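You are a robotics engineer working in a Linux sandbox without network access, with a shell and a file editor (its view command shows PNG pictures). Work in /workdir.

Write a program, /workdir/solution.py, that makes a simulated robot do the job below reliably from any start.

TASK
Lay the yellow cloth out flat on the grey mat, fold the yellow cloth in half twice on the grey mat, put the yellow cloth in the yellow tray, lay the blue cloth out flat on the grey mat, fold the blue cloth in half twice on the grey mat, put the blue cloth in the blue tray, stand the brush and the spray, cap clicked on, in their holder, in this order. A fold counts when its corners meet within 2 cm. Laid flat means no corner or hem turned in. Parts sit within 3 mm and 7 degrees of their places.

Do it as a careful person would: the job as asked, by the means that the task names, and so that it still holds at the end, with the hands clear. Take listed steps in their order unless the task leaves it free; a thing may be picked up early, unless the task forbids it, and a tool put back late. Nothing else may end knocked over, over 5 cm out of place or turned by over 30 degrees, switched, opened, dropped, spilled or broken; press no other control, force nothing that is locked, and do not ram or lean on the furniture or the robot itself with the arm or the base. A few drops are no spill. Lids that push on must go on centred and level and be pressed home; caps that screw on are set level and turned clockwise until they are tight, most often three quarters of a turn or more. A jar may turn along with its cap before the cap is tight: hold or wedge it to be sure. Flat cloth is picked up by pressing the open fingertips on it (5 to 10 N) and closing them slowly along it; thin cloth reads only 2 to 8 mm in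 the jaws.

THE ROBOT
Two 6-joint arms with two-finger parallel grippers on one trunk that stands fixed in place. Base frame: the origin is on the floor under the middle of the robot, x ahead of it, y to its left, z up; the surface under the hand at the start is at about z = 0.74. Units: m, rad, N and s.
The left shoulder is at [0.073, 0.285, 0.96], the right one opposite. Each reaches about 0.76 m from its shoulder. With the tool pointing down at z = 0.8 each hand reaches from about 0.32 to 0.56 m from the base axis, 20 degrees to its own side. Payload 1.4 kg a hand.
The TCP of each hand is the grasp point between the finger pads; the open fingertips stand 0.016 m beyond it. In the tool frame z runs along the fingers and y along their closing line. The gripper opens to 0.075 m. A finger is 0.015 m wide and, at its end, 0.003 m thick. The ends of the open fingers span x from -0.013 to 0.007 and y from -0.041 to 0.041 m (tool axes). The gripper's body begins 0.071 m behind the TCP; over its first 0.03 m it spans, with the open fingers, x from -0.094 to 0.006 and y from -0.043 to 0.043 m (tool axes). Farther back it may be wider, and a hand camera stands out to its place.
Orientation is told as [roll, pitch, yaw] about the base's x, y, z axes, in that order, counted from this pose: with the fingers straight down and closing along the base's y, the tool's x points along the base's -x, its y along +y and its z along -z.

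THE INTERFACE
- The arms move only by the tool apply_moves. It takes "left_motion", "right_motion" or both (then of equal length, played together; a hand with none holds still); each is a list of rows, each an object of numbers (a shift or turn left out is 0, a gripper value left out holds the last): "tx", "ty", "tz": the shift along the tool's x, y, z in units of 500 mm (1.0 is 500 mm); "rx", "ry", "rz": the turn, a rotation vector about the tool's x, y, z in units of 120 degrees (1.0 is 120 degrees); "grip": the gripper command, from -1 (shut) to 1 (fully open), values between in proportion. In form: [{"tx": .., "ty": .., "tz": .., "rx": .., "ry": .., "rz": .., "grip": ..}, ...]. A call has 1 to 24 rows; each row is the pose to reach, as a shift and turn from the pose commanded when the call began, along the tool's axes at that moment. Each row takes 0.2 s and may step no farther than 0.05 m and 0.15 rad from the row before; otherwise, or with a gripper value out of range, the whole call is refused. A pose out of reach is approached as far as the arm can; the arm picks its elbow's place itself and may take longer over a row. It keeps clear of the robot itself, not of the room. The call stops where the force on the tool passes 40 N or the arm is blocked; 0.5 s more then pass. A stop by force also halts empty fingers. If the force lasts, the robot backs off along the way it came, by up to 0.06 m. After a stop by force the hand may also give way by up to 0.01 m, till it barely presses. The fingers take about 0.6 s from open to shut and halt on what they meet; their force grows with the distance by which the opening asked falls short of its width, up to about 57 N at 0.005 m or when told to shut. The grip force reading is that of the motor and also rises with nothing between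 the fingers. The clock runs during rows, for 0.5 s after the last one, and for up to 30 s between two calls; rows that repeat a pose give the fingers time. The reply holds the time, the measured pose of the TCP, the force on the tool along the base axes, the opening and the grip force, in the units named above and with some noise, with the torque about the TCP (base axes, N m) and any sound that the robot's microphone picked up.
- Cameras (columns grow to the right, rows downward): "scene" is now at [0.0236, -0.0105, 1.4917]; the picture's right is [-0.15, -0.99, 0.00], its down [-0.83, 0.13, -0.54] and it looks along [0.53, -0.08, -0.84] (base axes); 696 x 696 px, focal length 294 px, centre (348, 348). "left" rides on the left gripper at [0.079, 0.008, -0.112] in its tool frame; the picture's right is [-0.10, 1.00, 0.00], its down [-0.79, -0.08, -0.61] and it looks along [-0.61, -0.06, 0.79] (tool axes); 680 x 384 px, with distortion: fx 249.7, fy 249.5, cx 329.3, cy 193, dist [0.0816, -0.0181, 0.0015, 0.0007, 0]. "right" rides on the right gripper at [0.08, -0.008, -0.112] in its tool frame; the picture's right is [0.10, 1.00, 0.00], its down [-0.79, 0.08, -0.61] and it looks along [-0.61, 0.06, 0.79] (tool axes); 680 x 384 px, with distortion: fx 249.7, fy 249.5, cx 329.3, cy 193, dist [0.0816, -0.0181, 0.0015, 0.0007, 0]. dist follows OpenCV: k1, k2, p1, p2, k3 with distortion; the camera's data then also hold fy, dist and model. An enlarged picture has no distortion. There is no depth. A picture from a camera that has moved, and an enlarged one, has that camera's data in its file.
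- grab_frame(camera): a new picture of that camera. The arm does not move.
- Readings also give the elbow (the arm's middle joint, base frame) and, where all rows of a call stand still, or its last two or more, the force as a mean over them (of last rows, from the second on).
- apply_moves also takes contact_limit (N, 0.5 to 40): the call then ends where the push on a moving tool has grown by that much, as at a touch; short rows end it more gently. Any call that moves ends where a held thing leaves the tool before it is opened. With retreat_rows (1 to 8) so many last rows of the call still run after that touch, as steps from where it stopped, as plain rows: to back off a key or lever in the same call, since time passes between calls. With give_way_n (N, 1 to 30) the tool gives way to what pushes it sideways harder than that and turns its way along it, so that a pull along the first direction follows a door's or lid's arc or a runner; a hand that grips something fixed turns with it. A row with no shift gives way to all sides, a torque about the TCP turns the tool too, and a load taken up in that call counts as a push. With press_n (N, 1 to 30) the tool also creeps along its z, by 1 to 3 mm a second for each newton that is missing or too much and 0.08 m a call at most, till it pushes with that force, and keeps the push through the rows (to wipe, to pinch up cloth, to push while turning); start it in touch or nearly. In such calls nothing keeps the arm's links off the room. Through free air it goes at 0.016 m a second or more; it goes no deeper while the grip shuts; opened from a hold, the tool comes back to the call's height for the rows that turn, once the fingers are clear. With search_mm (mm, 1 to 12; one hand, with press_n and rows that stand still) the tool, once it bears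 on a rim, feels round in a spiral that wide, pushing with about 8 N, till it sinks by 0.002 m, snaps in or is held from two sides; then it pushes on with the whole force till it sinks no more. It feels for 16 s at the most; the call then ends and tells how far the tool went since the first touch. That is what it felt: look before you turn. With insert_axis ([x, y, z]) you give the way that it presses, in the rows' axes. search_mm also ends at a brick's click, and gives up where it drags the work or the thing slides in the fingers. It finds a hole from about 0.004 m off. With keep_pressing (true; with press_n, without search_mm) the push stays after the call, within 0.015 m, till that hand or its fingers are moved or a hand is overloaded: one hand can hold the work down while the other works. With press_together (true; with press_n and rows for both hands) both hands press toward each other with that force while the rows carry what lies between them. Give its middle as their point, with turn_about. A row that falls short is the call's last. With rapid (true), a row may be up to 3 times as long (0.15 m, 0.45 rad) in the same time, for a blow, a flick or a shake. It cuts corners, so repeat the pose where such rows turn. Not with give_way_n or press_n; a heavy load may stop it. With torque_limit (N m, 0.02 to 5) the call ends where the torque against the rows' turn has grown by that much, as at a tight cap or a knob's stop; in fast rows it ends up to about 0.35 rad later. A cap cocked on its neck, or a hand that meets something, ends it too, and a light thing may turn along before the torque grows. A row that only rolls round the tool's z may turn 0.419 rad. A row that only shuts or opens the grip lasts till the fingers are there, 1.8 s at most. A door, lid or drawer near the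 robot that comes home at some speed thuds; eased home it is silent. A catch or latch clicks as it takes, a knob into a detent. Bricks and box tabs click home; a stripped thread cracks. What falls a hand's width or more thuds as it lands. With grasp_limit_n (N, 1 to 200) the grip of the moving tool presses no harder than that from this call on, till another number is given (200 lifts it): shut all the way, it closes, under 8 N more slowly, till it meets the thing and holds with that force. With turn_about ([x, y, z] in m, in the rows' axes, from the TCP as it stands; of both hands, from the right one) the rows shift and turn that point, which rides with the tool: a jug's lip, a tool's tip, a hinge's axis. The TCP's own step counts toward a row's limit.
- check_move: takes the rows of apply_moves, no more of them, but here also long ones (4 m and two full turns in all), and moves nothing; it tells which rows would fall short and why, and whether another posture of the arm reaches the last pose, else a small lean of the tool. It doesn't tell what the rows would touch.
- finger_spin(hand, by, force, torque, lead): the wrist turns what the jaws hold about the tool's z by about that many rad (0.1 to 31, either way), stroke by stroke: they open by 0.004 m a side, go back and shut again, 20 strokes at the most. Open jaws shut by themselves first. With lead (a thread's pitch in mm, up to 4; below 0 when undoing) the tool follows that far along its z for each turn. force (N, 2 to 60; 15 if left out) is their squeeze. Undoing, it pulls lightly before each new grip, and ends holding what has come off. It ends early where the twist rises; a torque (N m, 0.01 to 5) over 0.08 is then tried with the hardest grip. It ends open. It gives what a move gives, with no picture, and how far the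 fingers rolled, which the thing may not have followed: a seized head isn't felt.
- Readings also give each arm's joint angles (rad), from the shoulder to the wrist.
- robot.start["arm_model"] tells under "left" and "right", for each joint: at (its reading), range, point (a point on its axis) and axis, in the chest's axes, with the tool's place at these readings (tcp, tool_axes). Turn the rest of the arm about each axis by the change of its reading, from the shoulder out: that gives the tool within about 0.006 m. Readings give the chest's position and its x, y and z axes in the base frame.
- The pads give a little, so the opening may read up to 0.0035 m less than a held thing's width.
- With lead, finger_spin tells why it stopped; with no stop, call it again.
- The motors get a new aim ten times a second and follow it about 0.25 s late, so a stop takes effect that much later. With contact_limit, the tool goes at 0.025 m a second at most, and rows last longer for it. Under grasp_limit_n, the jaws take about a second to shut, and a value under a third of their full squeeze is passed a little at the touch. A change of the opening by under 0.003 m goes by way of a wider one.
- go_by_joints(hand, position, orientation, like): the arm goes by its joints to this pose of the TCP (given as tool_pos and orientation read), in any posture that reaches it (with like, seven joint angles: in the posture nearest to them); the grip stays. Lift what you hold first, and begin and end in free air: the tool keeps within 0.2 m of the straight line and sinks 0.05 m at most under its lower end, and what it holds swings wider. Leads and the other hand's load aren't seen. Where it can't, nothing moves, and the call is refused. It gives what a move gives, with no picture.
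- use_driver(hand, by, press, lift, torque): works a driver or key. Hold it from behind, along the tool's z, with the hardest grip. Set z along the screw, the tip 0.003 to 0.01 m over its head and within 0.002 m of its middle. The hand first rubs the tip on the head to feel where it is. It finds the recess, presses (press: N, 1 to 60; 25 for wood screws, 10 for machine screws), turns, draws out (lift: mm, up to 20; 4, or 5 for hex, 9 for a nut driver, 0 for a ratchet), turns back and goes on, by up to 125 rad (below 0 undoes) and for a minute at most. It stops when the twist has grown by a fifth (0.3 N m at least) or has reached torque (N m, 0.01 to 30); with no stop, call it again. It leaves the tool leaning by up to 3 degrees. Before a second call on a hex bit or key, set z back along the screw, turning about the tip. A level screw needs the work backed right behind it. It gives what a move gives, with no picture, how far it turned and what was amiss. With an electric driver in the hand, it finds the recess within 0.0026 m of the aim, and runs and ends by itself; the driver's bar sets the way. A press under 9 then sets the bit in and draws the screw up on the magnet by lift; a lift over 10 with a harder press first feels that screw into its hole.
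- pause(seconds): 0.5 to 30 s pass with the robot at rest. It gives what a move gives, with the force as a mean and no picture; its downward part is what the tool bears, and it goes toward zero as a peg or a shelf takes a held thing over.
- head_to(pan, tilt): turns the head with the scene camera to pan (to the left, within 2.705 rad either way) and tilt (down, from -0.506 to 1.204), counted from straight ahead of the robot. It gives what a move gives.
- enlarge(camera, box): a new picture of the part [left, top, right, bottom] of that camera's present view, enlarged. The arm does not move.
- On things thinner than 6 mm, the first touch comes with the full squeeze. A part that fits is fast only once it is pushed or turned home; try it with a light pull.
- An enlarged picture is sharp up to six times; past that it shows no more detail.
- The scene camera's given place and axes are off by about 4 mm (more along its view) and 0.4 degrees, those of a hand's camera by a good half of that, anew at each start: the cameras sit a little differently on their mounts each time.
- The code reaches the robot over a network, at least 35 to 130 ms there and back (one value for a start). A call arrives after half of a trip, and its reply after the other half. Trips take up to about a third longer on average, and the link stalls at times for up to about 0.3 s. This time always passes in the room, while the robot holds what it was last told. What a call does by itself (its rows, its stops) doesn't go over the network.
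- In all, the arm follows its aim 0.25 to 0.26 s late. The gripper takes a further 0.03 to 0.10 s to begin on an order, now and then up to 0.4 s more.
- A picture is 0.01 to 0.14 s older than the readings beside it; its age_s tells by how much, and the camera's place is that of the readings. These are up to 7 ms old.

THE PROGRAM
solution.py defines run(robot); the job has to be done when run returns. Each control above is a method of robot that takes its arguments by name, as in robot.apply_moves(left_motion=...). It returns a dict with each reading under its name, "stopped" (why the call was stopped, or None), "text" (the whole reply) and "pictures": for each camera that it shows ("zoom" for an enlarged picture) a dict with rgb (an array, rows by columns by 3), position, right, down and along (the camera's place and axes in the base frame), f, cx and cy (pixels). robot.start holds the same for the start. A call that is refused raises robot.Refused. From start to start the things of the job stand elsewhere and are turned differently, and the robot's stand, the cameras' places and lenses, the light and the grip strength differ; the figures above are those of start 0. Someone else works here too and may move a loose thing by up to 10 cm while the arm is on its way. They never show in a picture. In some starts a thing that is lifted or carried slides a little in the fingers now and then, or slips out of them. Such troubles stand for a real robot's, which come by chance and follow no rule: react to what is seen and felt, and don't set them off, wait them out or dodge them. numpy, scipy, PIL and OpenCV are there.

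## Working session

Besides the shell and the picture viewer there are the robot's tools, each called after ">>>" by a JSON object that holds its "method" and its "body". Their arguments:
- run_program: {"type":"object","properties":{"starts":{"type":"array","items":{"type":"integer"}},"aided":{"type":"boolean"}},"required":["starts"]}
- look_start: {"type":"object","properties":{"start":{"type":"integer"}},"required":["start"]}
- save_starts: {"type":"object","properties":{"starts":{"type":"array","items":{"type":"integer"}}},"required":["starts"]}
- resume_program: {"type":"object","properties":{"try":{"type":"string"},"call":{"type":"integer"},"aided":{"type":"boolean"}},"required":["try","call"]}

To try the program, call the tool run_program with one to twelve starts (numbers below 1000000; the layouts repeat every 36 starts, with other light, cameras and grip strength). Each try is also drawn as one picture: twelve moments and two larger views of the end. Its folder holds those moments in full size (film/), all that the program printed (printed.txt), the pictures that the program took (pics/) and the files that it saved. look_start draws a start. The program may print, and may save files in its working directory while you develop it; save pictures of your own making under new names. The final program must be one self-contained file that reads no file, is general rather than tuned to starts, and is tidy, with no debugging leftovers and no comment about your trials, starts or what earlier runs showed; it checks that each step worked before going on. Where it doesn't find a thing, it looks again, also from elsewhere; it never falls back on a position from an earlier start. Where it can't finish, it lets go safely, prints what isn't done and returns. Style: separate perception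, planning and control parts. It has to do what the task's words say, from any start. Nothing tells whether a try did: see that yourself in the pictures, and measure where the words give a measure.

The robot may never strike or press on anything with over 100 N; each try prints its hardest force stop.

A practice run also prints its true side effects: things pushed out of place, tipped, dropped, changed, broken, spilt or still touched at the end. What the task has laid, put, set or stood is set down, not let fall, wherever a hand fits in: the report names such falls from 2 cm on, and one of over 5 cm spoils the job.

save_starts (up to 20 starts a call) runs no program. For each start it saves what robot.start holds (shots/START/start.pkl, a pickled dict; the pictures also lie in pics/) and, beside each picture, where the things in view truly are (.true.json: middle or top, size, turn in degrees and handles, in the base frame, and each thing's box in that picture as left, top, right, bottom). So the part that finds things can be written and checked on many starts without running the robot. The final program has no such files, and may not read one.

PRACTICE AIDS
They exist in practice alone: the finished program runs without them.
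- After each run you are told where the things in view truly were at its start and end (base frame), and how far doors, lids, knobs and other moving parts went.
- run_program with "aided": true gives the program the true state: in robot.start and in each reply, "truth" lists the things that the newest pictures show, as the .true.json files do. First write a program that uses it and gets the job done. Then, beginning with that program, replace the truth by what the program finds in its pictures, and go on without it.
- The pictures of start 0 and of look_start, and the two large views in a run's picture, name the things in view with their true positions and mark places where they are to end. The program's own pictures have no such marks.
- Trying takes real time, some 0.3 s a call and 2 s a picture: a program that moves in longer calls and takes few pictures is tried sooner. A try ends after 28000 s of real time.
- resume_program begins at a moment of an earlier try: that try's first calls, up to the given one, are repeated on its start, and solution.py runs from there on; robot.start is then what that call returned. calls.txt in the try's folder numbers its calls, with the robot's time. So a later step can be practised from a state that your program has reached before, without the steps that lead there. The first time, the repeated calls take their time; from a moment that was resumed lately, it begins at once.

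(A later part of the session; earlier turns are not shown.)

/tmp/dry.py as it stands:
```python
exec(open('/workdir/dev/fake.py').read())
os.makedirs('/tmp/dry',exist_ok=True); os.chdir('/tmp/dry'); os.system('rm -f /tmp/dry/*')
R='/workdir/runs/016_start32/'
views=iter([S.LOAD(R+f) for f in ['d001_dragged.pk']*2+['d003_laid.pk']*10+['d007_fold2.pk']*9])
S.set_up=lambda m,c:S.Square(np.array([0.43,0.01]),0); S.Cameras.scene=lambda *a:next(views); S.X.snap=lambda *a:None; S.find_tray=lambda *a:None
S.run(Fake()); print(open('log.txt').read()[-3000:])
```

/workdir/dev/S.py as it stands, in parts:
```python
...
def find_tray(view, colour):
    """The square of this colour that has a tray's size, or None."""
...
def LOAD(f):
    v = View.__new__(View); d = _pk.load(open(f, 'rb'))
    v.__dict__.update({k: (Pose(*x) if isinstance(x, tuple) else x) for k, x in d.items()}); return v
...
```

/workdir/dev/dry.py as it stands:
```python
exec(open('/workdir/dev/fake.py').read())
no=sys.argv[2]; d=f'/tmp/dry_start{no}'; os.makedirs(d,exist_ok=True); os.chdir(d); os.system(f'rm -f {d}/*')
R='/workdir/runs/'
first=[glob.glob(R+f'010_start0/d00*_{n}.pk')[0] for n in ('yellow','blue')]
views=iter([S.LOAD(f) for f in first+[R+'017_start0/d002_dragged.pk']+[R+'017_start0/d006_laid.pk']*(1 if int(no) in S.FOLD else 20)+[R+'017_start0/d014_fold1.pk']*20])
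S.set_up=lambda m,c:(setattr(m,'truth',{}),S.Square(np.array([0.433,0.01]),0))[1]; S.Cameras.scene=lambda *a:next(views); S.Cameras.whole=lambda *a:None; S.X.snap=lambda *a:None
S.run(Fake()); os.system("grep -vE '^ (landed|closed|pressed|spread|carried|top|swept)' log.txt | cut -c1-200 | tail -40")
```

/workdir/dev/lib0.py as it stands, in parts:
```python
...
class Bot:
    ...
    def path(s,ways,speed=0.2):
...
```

View /tmp/b.jpg

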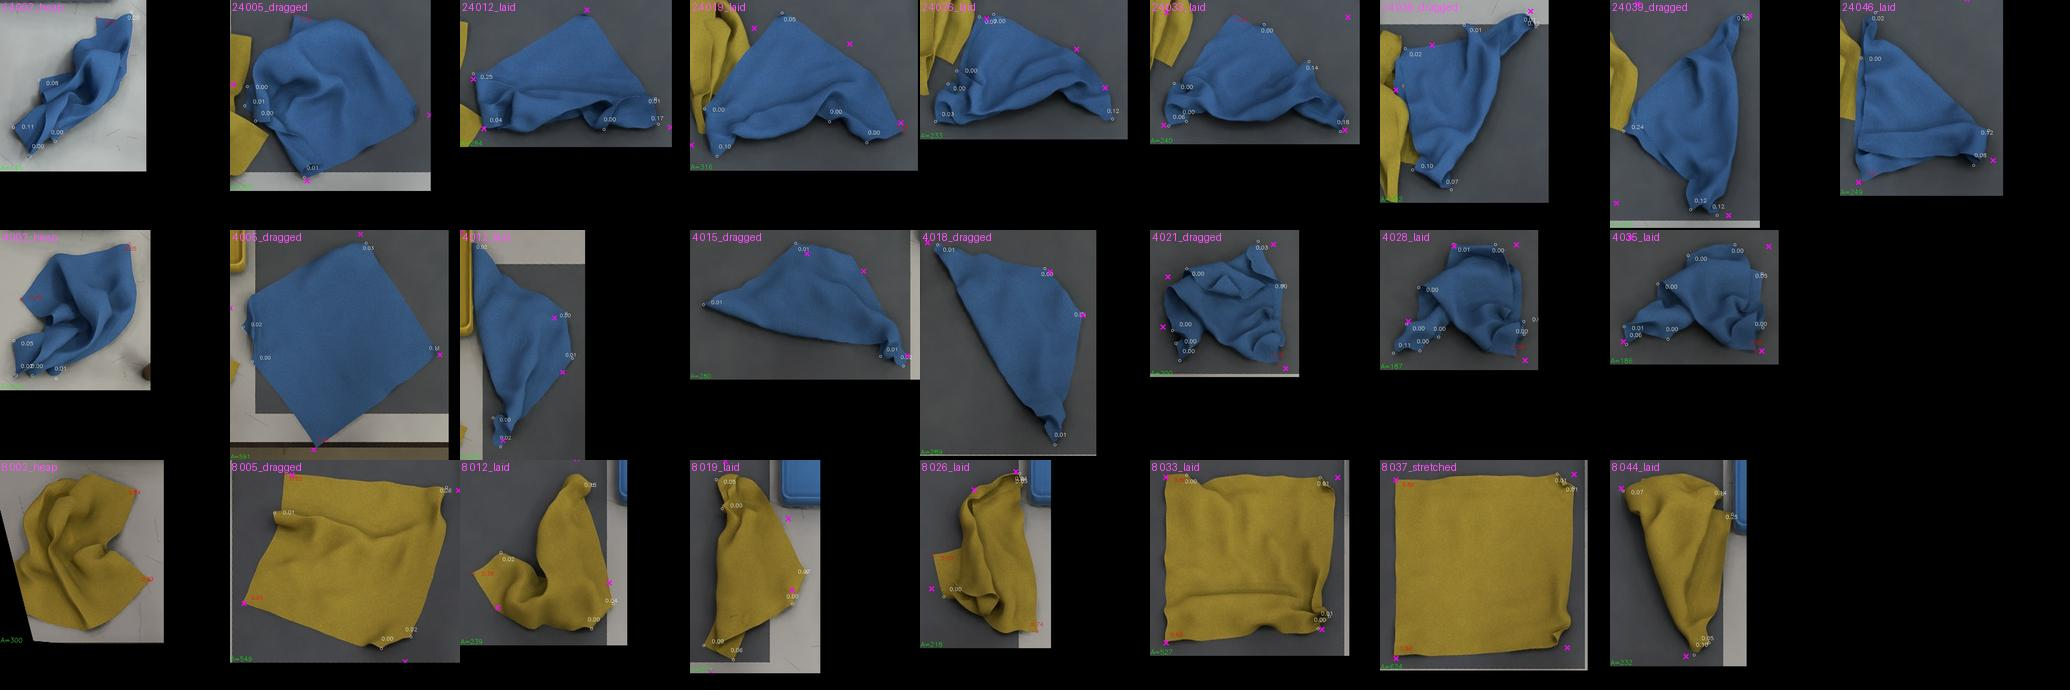

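```bash
cd /workdir && for s in 1 2 9 12 15; do grep -E "^ slid|^RES stretch" runs/021_start$s/log.txt | sed -E 's/^ slid.*#[0-9]+//' | cut -c1-90 | paste - - ; done | cut -c1-170; python3 - <<'E'
import sys,glob; sys.path.insert(0,'dev')
from S import *
for f in sorted(glob.glob('runs/021_start7/*.pk')):
    v=LOAD(f); t=find_tray(v,'yellow'); print(f[-18:],t)
E
grep -E "^#17[012]" runs/021_start7/texts.txt | cut -c1-900
```

```text
 [[55.0, 13.0], [2.0, 1.0]] [[50.0, 12.0], [0.0, 0.0]]	RES stretch press 3.0 missing 30 area 523 556 after 7/0.0 7/0.9 1/1.0 6/0.0 hem 7
 [[-0.0, -0.0], [56.0, -0.0]] [[0.0, -0.0], [55.0, -4.0]]	RES stretch press 3.0 missing 28 area 556 507 after 5/0.0 1/0.7 3/0.7 3/0.0 hem 16
 [[-1.0, -0.0], [-19.0, -15.0]] [[-0.0, -0.0], [-17.0, -14.0]]	RES stretch press 3.0 missing 9 area 542 630 after 4/0.9 4/0.7 32/0.0 3/0.9 hem 20
 [[29.0, -2.0], [-1.0, 0.0]] [[28.0, 1.0], [0.0, 0.0]]	RES stretch press 3.0 missing 9 area 613 599 after 21/0.0 2/1.0 0/1.0 1/0.8 hem 12
 [[-1.0, -1.0], [19.0, -23.0]] [[0.0, -0.0], [13.0, -18.0]]	RES stretch press 5.0 missing 10 area 599 601 after 20/0.0 2/0.9 2/0.9 2/0.9 hem 10
 [[2.0, -0.0], [-63.0, -2.0]] [[-0.0, -0.0], [-61.0, -3.0]]	RES stretch press 3.0 missing 35 area 548 616 after 12/0.0 1/1.0 1/0.9 25/0.0 hem 12
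 [[-32.0, -2.0], [-1.0, -0.0]] [[-35.0, -0.0], [-0.0, 0.0]]	RES stretch press 5.0 missing 11 area 547 562 after 2/0.9 3/0.5 1/0.9 5/0.6 hem 7
 [[0.0, -1.0], [-43.0, -10.0]] [[-0.0, -0.0], [-50.0, -15.0]]	RES stretch press 3.0 missing 32 area 562 505 after 5/0.8 5/0.8 4/0.8 0/0.5 hem 10
 [[-37.0, 18.0], [-1.0, 0.0]] [[-40.0, 19.0], [-0.0, 0.0]]	RES stretch press 5.0 missing 28 area 549 528 after 1/0.9 1/0.0 3/1.0 2/0.5 hem 13
 [[-1.0, -0.0], [-58.0, -28.0]] [[-0.0, -0.0], [-63.0, -31.0]]	RES stretch press 5.0 missing 53 area 528 496 after 6/0.0 11/0.0 1/0.8 1/0.5 hem 10
 [[-41.0, 21.0], [-2.0, -1.0]] [[-49.0, 26.0], [-0.0, 0.0]]	RES stretch press 5.0 missing 39 area 537 540 after 0/0.9 0/0.7 1/1.0 3/0.5 hem 5
 [[-3.0, 0.0], [-43.0, -28.0]] [[-0.0, -0.0], [-49.0, -32.0]]	RES stretch press 3.0 missing 45 area 540 508 after 3/0.0 6/0.9 1/0.8 0/0.5 hem 10
 [[-31.0, 13.0], [-0.0, -0.0]] [[-40.0, 18.0], [-0.0, 0.0]]	RES stretch press 5.0 missing 28 area 551 532 after 2/0.9 1/0.0 0/0.9 4/0.5 hem 11
 [[2.0, -1.0], [-54.0, -28.0]] [[-0.0, -0.0], [-62.0, -33.0]]	RES stretch press 3.0 missing 52 area 532 510 after 5/0.7 10/0.0 1/0.9 1/0.5 hem 10
 [[-67.0, 23.0], [-2.0, -1.0]] [[-39.0, 8.0], [-0.0, 0.0]]	RES stretch press 5.0 missing 16 area 504 595 after 3/1.0 1/1.0 3/1.0 0/1.0 hem 3
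 [[-31.0, 9.0], [3.0, 3.0]] [[-23.0, 8.0], [-0.0, 0.0]]	RES stretch press 5.0 missing 11 area 594 599 after 3/1.0 11/0.0 1/0.7 4/0.6 hem 4
 [[-1.0, 0.0], [-9.0, -36.0]] [[-0.0, -0.0], [-9.0, -32.0]]	RES stretch press 5.0 missing 19 area 599 634 after 0/1.0 14/0.0 2/0.6 2/0.7 hem 2
tart7/d001_heap.pk Square(middle=array([0.6247, 0.28  ]), yaw=np.float64(0.00017088445386103518))
t7/d004_dragged.pk Square(middle=array([0.6249, 0.2825]), yaw=np.float64(0.005785168871188122))
t7/d007_dragged.pk Square(middle=array([0.6249, 0.2825]), yaw=np.float64(0.005434893308189672))
art7/d012_fold1.pk Square(middle=array([0.625 , 0.2825]), yaw=np.float64(0.004610815916521488))
rt7/d018_trials.pk Square(middle=array([0.6249, 0.2826]), yaw=np.float64(0.00579222897061104))
art7/d023_fold2.pk Square(middle=array([0.625 , 0.2826]), yaw=np.float64(0.004972517349706229))
#170 enlarge rows=0 dt=0.0 
#171 apply_moves rows=11 dt=3.0 time_s: 214.5 | left_tool_pos: [0.6515, 0.3164, 0.7589] | left_force: [-4.1, -0.2, 0.3] | left_gripper_width: 0.0037 | left_gripper_force: 0.0 | left_joint angles: [0.03, 1.299, 0.0, 0.672, 0.757, 1.593, -0.773] | right_tool_pos: [0.3354, -0.3368, 1.1394] | right_force: [-0.7, 0.0, -0.8] | right_gripper_width: 0.0204 | right_gripper_force: 0.1 | right_joint angles: [-0.161, -0.302, 0.0, 1.538, 1.19, 1.496, -0.11] | left joints allow a turn about the tool's z of: [1.222, -2.793] | stops so far: 2, the hardest at 40 N | stopped in row 11 (left hand): the force on the tool passed its limit at 40 N (the readings are from after the stop); the commanded pose is now the measured one
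#172 apply_moves rows=1 dt=0.7 time_s: 215.2 | left_tool_pos: [0.6512, 0.3186, 0.7575] | left_force: [4.9, -1.3, 3.6] | left_gripper_width: 0.0037 | left_gripper_force: 0.1 | left_joint angles: [0.028, 1.3, 0.0, 0.672, 0.757, 1.593, -0.782] | right_tool_pos: [0.3355, -0.3366, 1.1394] | right_force: [0.4, -0.6, -0.3] | right_gripper_width: 0.0204 | right_gripper_force: 0.0 | right_joint angles: [-0.161, -0.302, 0.0, 1.538, 1.19, 1.496, -0.11] | left joints allow a turn about the tool's z of: [1.222, -2.967] | stops so far: 2, the hardest at 40 N
```

```bash
cd /workdir && wc -l src/*.py dev/xlib.py dev/e9.py dev/dbg.py dev/fake.py dev/dry.py && cat src/00_head.py src/10_geometry.py
```

```text
   24 src/00_head.py
  262 src/10_geometry.py
  167 src/20_calib.py
  209 src/30_cloth.py
  185 src/40_plan.py
  200 src/45_clothplan.py
  187 src/50_control.py
   48 src/60_setup.py
  104 dev/xlib.py
  122 dev/e9.py
   41 dev/dbg.py
   20 dev/fake.py
    7 dev/dry.py
 1576 total
"""Fold two cloths into their trays, then stand the brush and the capped spray in their holder.

Parts: geometry and models, perception, planning, control, and the job itself.
Lengths are in metres, in a frame in which the mat lies level at TABLE.
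"""
import itertools
from dataclasses import dataclass

import cv2
import numpy as np
from scipy import ndimage
from scipy.optimize import least_squares
from scipy.spatial.transform import Rotation

HANDS = ("left", "right")
SIDE = {"left": 1.0, "right": -1.0}
TABLE = 0.74
MAT_HALF = 0.17
UP = np.array([0.0, 0.0, 1.0])


class Failed(Exception):
    """A step did not work and has no further remedy."""


# ----------------------------------------------------------------------------
# Geometry and models
# ----------------------------------------------------------------------------

POINTING_DOWN = np.diag([-1.0, 1.0, -1.0])
TIP = np.array([0.0, 0.0, 0.016])
FULL_OPENING = 0.075


def mirrored_balls(*rows):
    """Rows of balls (x, y, z, radius in the tool's axes) from a first to a last, on both sides of the hand."""
    return np.vstack([np.linspace(*row) * [1, side, 1, 1] for side in (-1, 1) for row in rows])


FINGER_BALLS = mirrored_balls(([0.0, 0.004, 0.01, 0.006], [-0.025, 0.012, -0.06, 0.021], 5))
HAND_BALLS = mirrored_balls(
    ([-0.092, 0.051, -0.088, 0.012], [0.006, 0.071, -0.088, 0.012], 5),  # body
    ([-0.092, 0.017, -0.088, 0.012], [0.006, 0.024, -0.088, 0.012], 3),
    ([0.079, 0.004, -0.112, 0.018], [0.0, 0.0, -0.15, 0.011], 4),  # camera
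    ([-0.044, 0.0, -0.12, 0.035], [-0.044, 0.0, -0.145, 0.04], 2))  # barrel


def rot(vector):
    return cv2.Rodrigues(np.asarray(vector, float))[0]


def rot_vector(matrix):
    return Rotation.from_matrix(matrix).as_rotvec()


def unit(vector):
    vector = np.asarray(vector, float)
    return vector / max(np.linalg.norm(vector), 1e-12)


def norm(vector):
    return float(np.linalg.norm(vector))


def heading(vector):
    return float(np.arctan2(vector[1], vector[0]))


def along(angle):
    return np.array([np.cos(angle), np.sin(angle)])


def left_of(vector):
    return np.array([-vector[1], vector[0]])


def wrap(angle, period=2 * np.pi):
    return (angle + period / 2) % period - period / 2


def turned(vector, angle):
    return np.asarray(vector, float) @ rot([0, 0, angle])[:2, :2].T


def at(xy, height=0.0):
    """The point that lies so high above the table."""
    return np.array([xy[0], xy[1], TABLE + height])


def tool_axes(yaw, lean=0.0):
    """Fingers down, leaning forward along yaw, with a level closing line."""
    return rot([0, 0, yaw]) @ rot([0, -lean, 0]) @ POINTING_DOWN


@dataclass
class Pose:
    p: np.ndarray
    R: np.ndarray

    def moved(self, shift):
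        return Pose(self.p + shift, self.R)

    def led(self, lead):
        """This pose shifted and turned by a lead that is given in the base's axes."""
        return Pose(self.p + lead.p, lead.R @ self.R)

    def towards(self, other, share):
        turn = rot_vector(self.R.T @ other.R)
        return Pose(self.p + share * (other.p - self.p), self.R @ rot(share * turn))

    @property
    def tip(self):
        return self.p + self.R @ TIP


def tip_pose(point, axes):
    """The tool pose that has the fingertips at this point."""
    return Pose(np.asarray(point, float) - axes @ TIP, axes)


class Arm:
    """Kinematics of one arm, and the errors between its readings and its true pose."""

    UPPER, FORE, DROP = 0.264, np.array([0.245, 0.0, 0.06]), 0.074
    WRIST_TO_TCP = np.array([0.044, 0.0, 0.1664])
    LOW = np.array([-2.583, -1.535, 0.66, -1.535, 0.035, -2.059])
    HIGH = np.array([3.019, 2.059, 2.95, 1.535, 3.106, 2.059])

    STIFFNESS = np.array([70.0, 70.0, 70.0, 14.0, 12.0, 10.0])
    LAG = np.array([0.0037, 0.011, 0.008, 0.005, 0.006, 0.0065])  # by which friction keeps a joint behind its aim

    def __init__(self, hand):
        self.side = SIDE[hand]
        self.base = np.array([0.06, 0.3 * self.side, 0.96])
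        self.errors = np.zeros(18)  # joints, base turn, base shift, camera turn, camera shift

    def chain(self, q):
        """Tool pose and the joints' places for these joint angles."""
        R = rot([0, 0, -self.side * q[0]])
        shoulder = self.base + R @ [0.02, 0, 0]
        R = R @ rot([0, q[1], 0])
        elbow = shoulder + R @ [0, 0, self.UPPER]
        R = R @ rot([0, q[2] - np.pi / 2, 0])
        forearm_end = elbow + R @ self.FORE
        R = R @ rot([0, q[3] - np.pi / 2, 0])
        wrist = forearm_end + R @ [0, 0, -self.DROP]
        R = R @ rot([self.side * (q[4] - np.pi / 2), 0, 0]) @ rot([0, 0, self.side * q[5]]) @ POINTING_DOWN
        return Pose(wrist + R @ self.WRIST_TO_TCP, R), np.array([shoulder, elbow, forearm_end, wrist])

    def joints(self, pose):
        """Joint angles for a pose; the arm is stretched out toward one beyond its length."""
        wrist = pose.p - pose.R @ self.WRIST_TO_TCP - self.base
        azimuth = heading(wrist)
        M = rot([0, 0, -azimuth]) @ pose.R @ POINTING_DOWN
        pitch, sway, roll = np.arctan2(M[0, 2], M[2, 2]), -np.arcsin(M[1, 2]), np.arctan2(M[1, 0], M[1, 1])
        r = norm(wrist[:2]) - 0.02 + self.DROP * np.sin(pitch)
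        z = wrist[2] + self.DROP * np.cos(pitch)
        upper, fore, span = self.UPPER, norm(self.FORE), np.hypot(r, z)
        span = float(np.clip(span, upper - fore + 1e-6, upper + fore - 1e-6))
        q2 = np.pi / 2 - np.arctan2(z, r) - np.arccos((upper ** 2 + span ** 2 - fore ** 2) / (2 * upper * span))
        q3 = np.arccos((span ** 2 - upper ** 2 - fore ** 2) / (2 * upper * fore)) + np.arctan2(self.FORE[2], self.FORE[0])
        return np.array([-self.side * azimuth, q2, q3, pitch - q2 - q3 + np.pi,
                         np.pi / 2 + self.side * sway, self.side * roll])

    def margin(self, pose):
        """How far (rad) the nearest joint is from its end; negative out of reach."""
        q = self.joints(pose) - self.errors[:6]
        return float(min((q - self.LOW).min(), (self.HIGH - q).min()))

    def within_reach(self, pose):
        return self.chain(np.clip(self.joints(pose), self.LOW + 0.01, self.HIGH - 0.01))[0]

    def overcoming(self, start, goal):
        """The command that takes the tool from start to goal against the joints' friction."""
        q = self.joints(goal)
        change = q - self.joints(goal.towards(start, min(1.0, 0.03 / (norm(goal.p - start.p) + 1e-6))))
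        return self.chain(q + 0.75 * self.LAG * np.clip(change / 0.003, -1, 1))[0]

    def _offset(self, pose, change):
        """The pose that the arm takes when its joints turn on by so much."""
        q = self.joints(pose)
        turned = self.chain(q + change)[0]
        return Pose(pose.p + turned.p - self.chain(q)[0].p, turned.R)

    def give(self, pose, force):
        """How far the command must lead the tool for the soft joints to push with this force."""
        q = self.joints(pose)
        here = self.chain(q)[0]
        levers = np.array([self.chain(q + step)[0].p - here.p for step in 1e-5 * np.eye(6)]) / 1e-5
        ahead = self.chain(q + levers @ force / self.STIFFNESS)[0]
        return Pose(ahead.p - here.p, ahead.R @ here.R.T)

    def balls(self, pose, opening=0.04):
        """Middles and radii of balls that stand for the fingers, the hand and the forearm."""
        _, elbow, forearm_end, wrist = self.chain(self.joints(pose))[1]
        arm = [[*wrist, 0.05], [*(wrist + forearm_end) / 2, 0.063], [*forearm_end, 0.062],
               *([*(forearm_end + share * (elbow - forearm_end)), 0.045] for share in (0.2, 0.4, 0.6, 0.8, 1.0))]
        hand = np.vstack([FINGER_BALLS + np.sign(FINGER_BALLS) * [0, opening / 2, 0, 0], HAND_BALLS])
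        return np.vstack([np.c_[pose.p + hand[:, :3] @ pose.R.T, hand[:, 3]], arm])

    def true_pose(self, reading, errors=None):
        errors = self.errors if errors is None else errors
        pose = self._offset(reading, errors[:6])
        turn = rot(errors[6:9])
        return Pose(self.base + errors[9:12] + turn @ (pose.p - self.base), turn @ pose.R)

    def reading_for(self, pose):
        """The reading at which the tool truly has this pose."""
        turn = rot(self.errors[6:9]).T
        pose = Pose(self.base + turn @ (pose.p - self.base - self.errors[9:12]), turn @ pose.R)
        return self._offset(pose, -self.errors[:6])

    def true_camera(self, reading, camera, errors=None):
        """The hand camera's true pose, from the tool's reading and the camera's told pose."""
        errors = self.errors if errors is None else errors
        tool = self.true_pose(reading, errors)
        place = reading.R.T @ (camera.p - reading.p) + errors[15:18]
        return Pose(tool.p + tool.R @ place, tool.R @ rot(errors[12:15]) @ reading.R.T @ camera.R)


def clearance(balls, others):
    return float((np.linalg.norm(balls[:, None, :3] - others[:, :3], axis=-1) - balls[:, 3:] - others[:, 3]).min())


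class View:
    """A picture with its camera."""

    def __init__(self, picture):
        self.rgb = np.asarray(picture["rgb"])
        self.told = Pose(np.array(picture["position"], float),
                         Rotation.from_matrix(np.stack([picture[k] for k in ("right", "down", "along")], 1)).as_matrix())
        self.pose = self.told
        self.focal = np.array([picture["f"], picture.get("fy", picture["f"])], float)
        self.centre = np.array([picture["cx"], picture["cy"]], float)
        self.dist = np.array(picture.get("dist", np.zeros(5)), float)

    def project(self, points, pose=None):
        pose = pose or self.pose
        local = (np.asarray(points, float) - pose.p) @ pose.R
        depth = np.maximum(local[..., 2], 1e-3)
        x, y = local[..., 0] / depth, local[..., 1] / depth
        if self.dist.any():
            k1, k2, p1, p2 = self.dist[:4]
            r2 = np.minimum(x * x + y * y, 3.0)
            gain = 1 + k1 * r2 + k2 * r2 * r2
            x, y = (x * gain + 2 * p1 * x * y + p2 * (r2 + 2 * x * x),
                    y * gain + 2 * p2 * x * y + p1 * (r2 + 2 * y * y))
        return np.stack([x, y], -1) * self.focal + self.centre

    def rays(self, pixels):
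        flat = (np.asarray(pixels, float).reshape(-1, 1, 2) - self.centre) / self.focal
        flat = cv2.undistortPoints(flat, np.eye(3), self.dist).reshape(-1, 2)
        return (np.c_[flat, np.ones(len(flat))] @ self.pose.R.T).reshape(np.shape(pixels)[:-1] + (3,))

    def on_level(self, pixels, height=0.0):
        """Where these pixels' rays meet the level so high above the table."""
        rays = self.rays(pixels)
        return self.pose.p + rays * ((TABLE + height - self.pose.p[2]) / rays[..., 2:])

    def sample(self, image, points):
        pixels = self.project(points).astype(np.float32)
        return cv2.remap(image, pixels[..., 0], pixels[..., 1], cv2.INTER_LINEAR)


class Grid:
    """A raster over the table, seen from above with the far side at the top."""

    def __init__(self, middle, half, step):
        self.step = step
        self.shape = tuple(int(round(2 * h / step)) + 1 for h in np.broadcast_to(half, 2))
        self.origin = np.asarray(middle, float)[:2] + (np.array(self.shape) - 1) / 2 * step

    def place(self, pixels):
        return self.origin - np.asarray(pixels, float)[..., ::-1] * self.step

    def pixel(self, places):
        return ((self.origin - np.asarray(places, float)[..., :2]) / self.step)[..., ::-1]

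    def points(self, height=0.0):
        rows, columns = np.indices(self.shape)
        return np.dstack([self.place(np.dstack([columns, rows])), np.full(self.shape, TABLE + height)])

    def look_up(self, image, places):
        pixels = self.pixel(places)
        return ndimage.map_coordinates(image.astype(np.float32), [pixels[..., 1], pixels[..., 0]], order=1)
```

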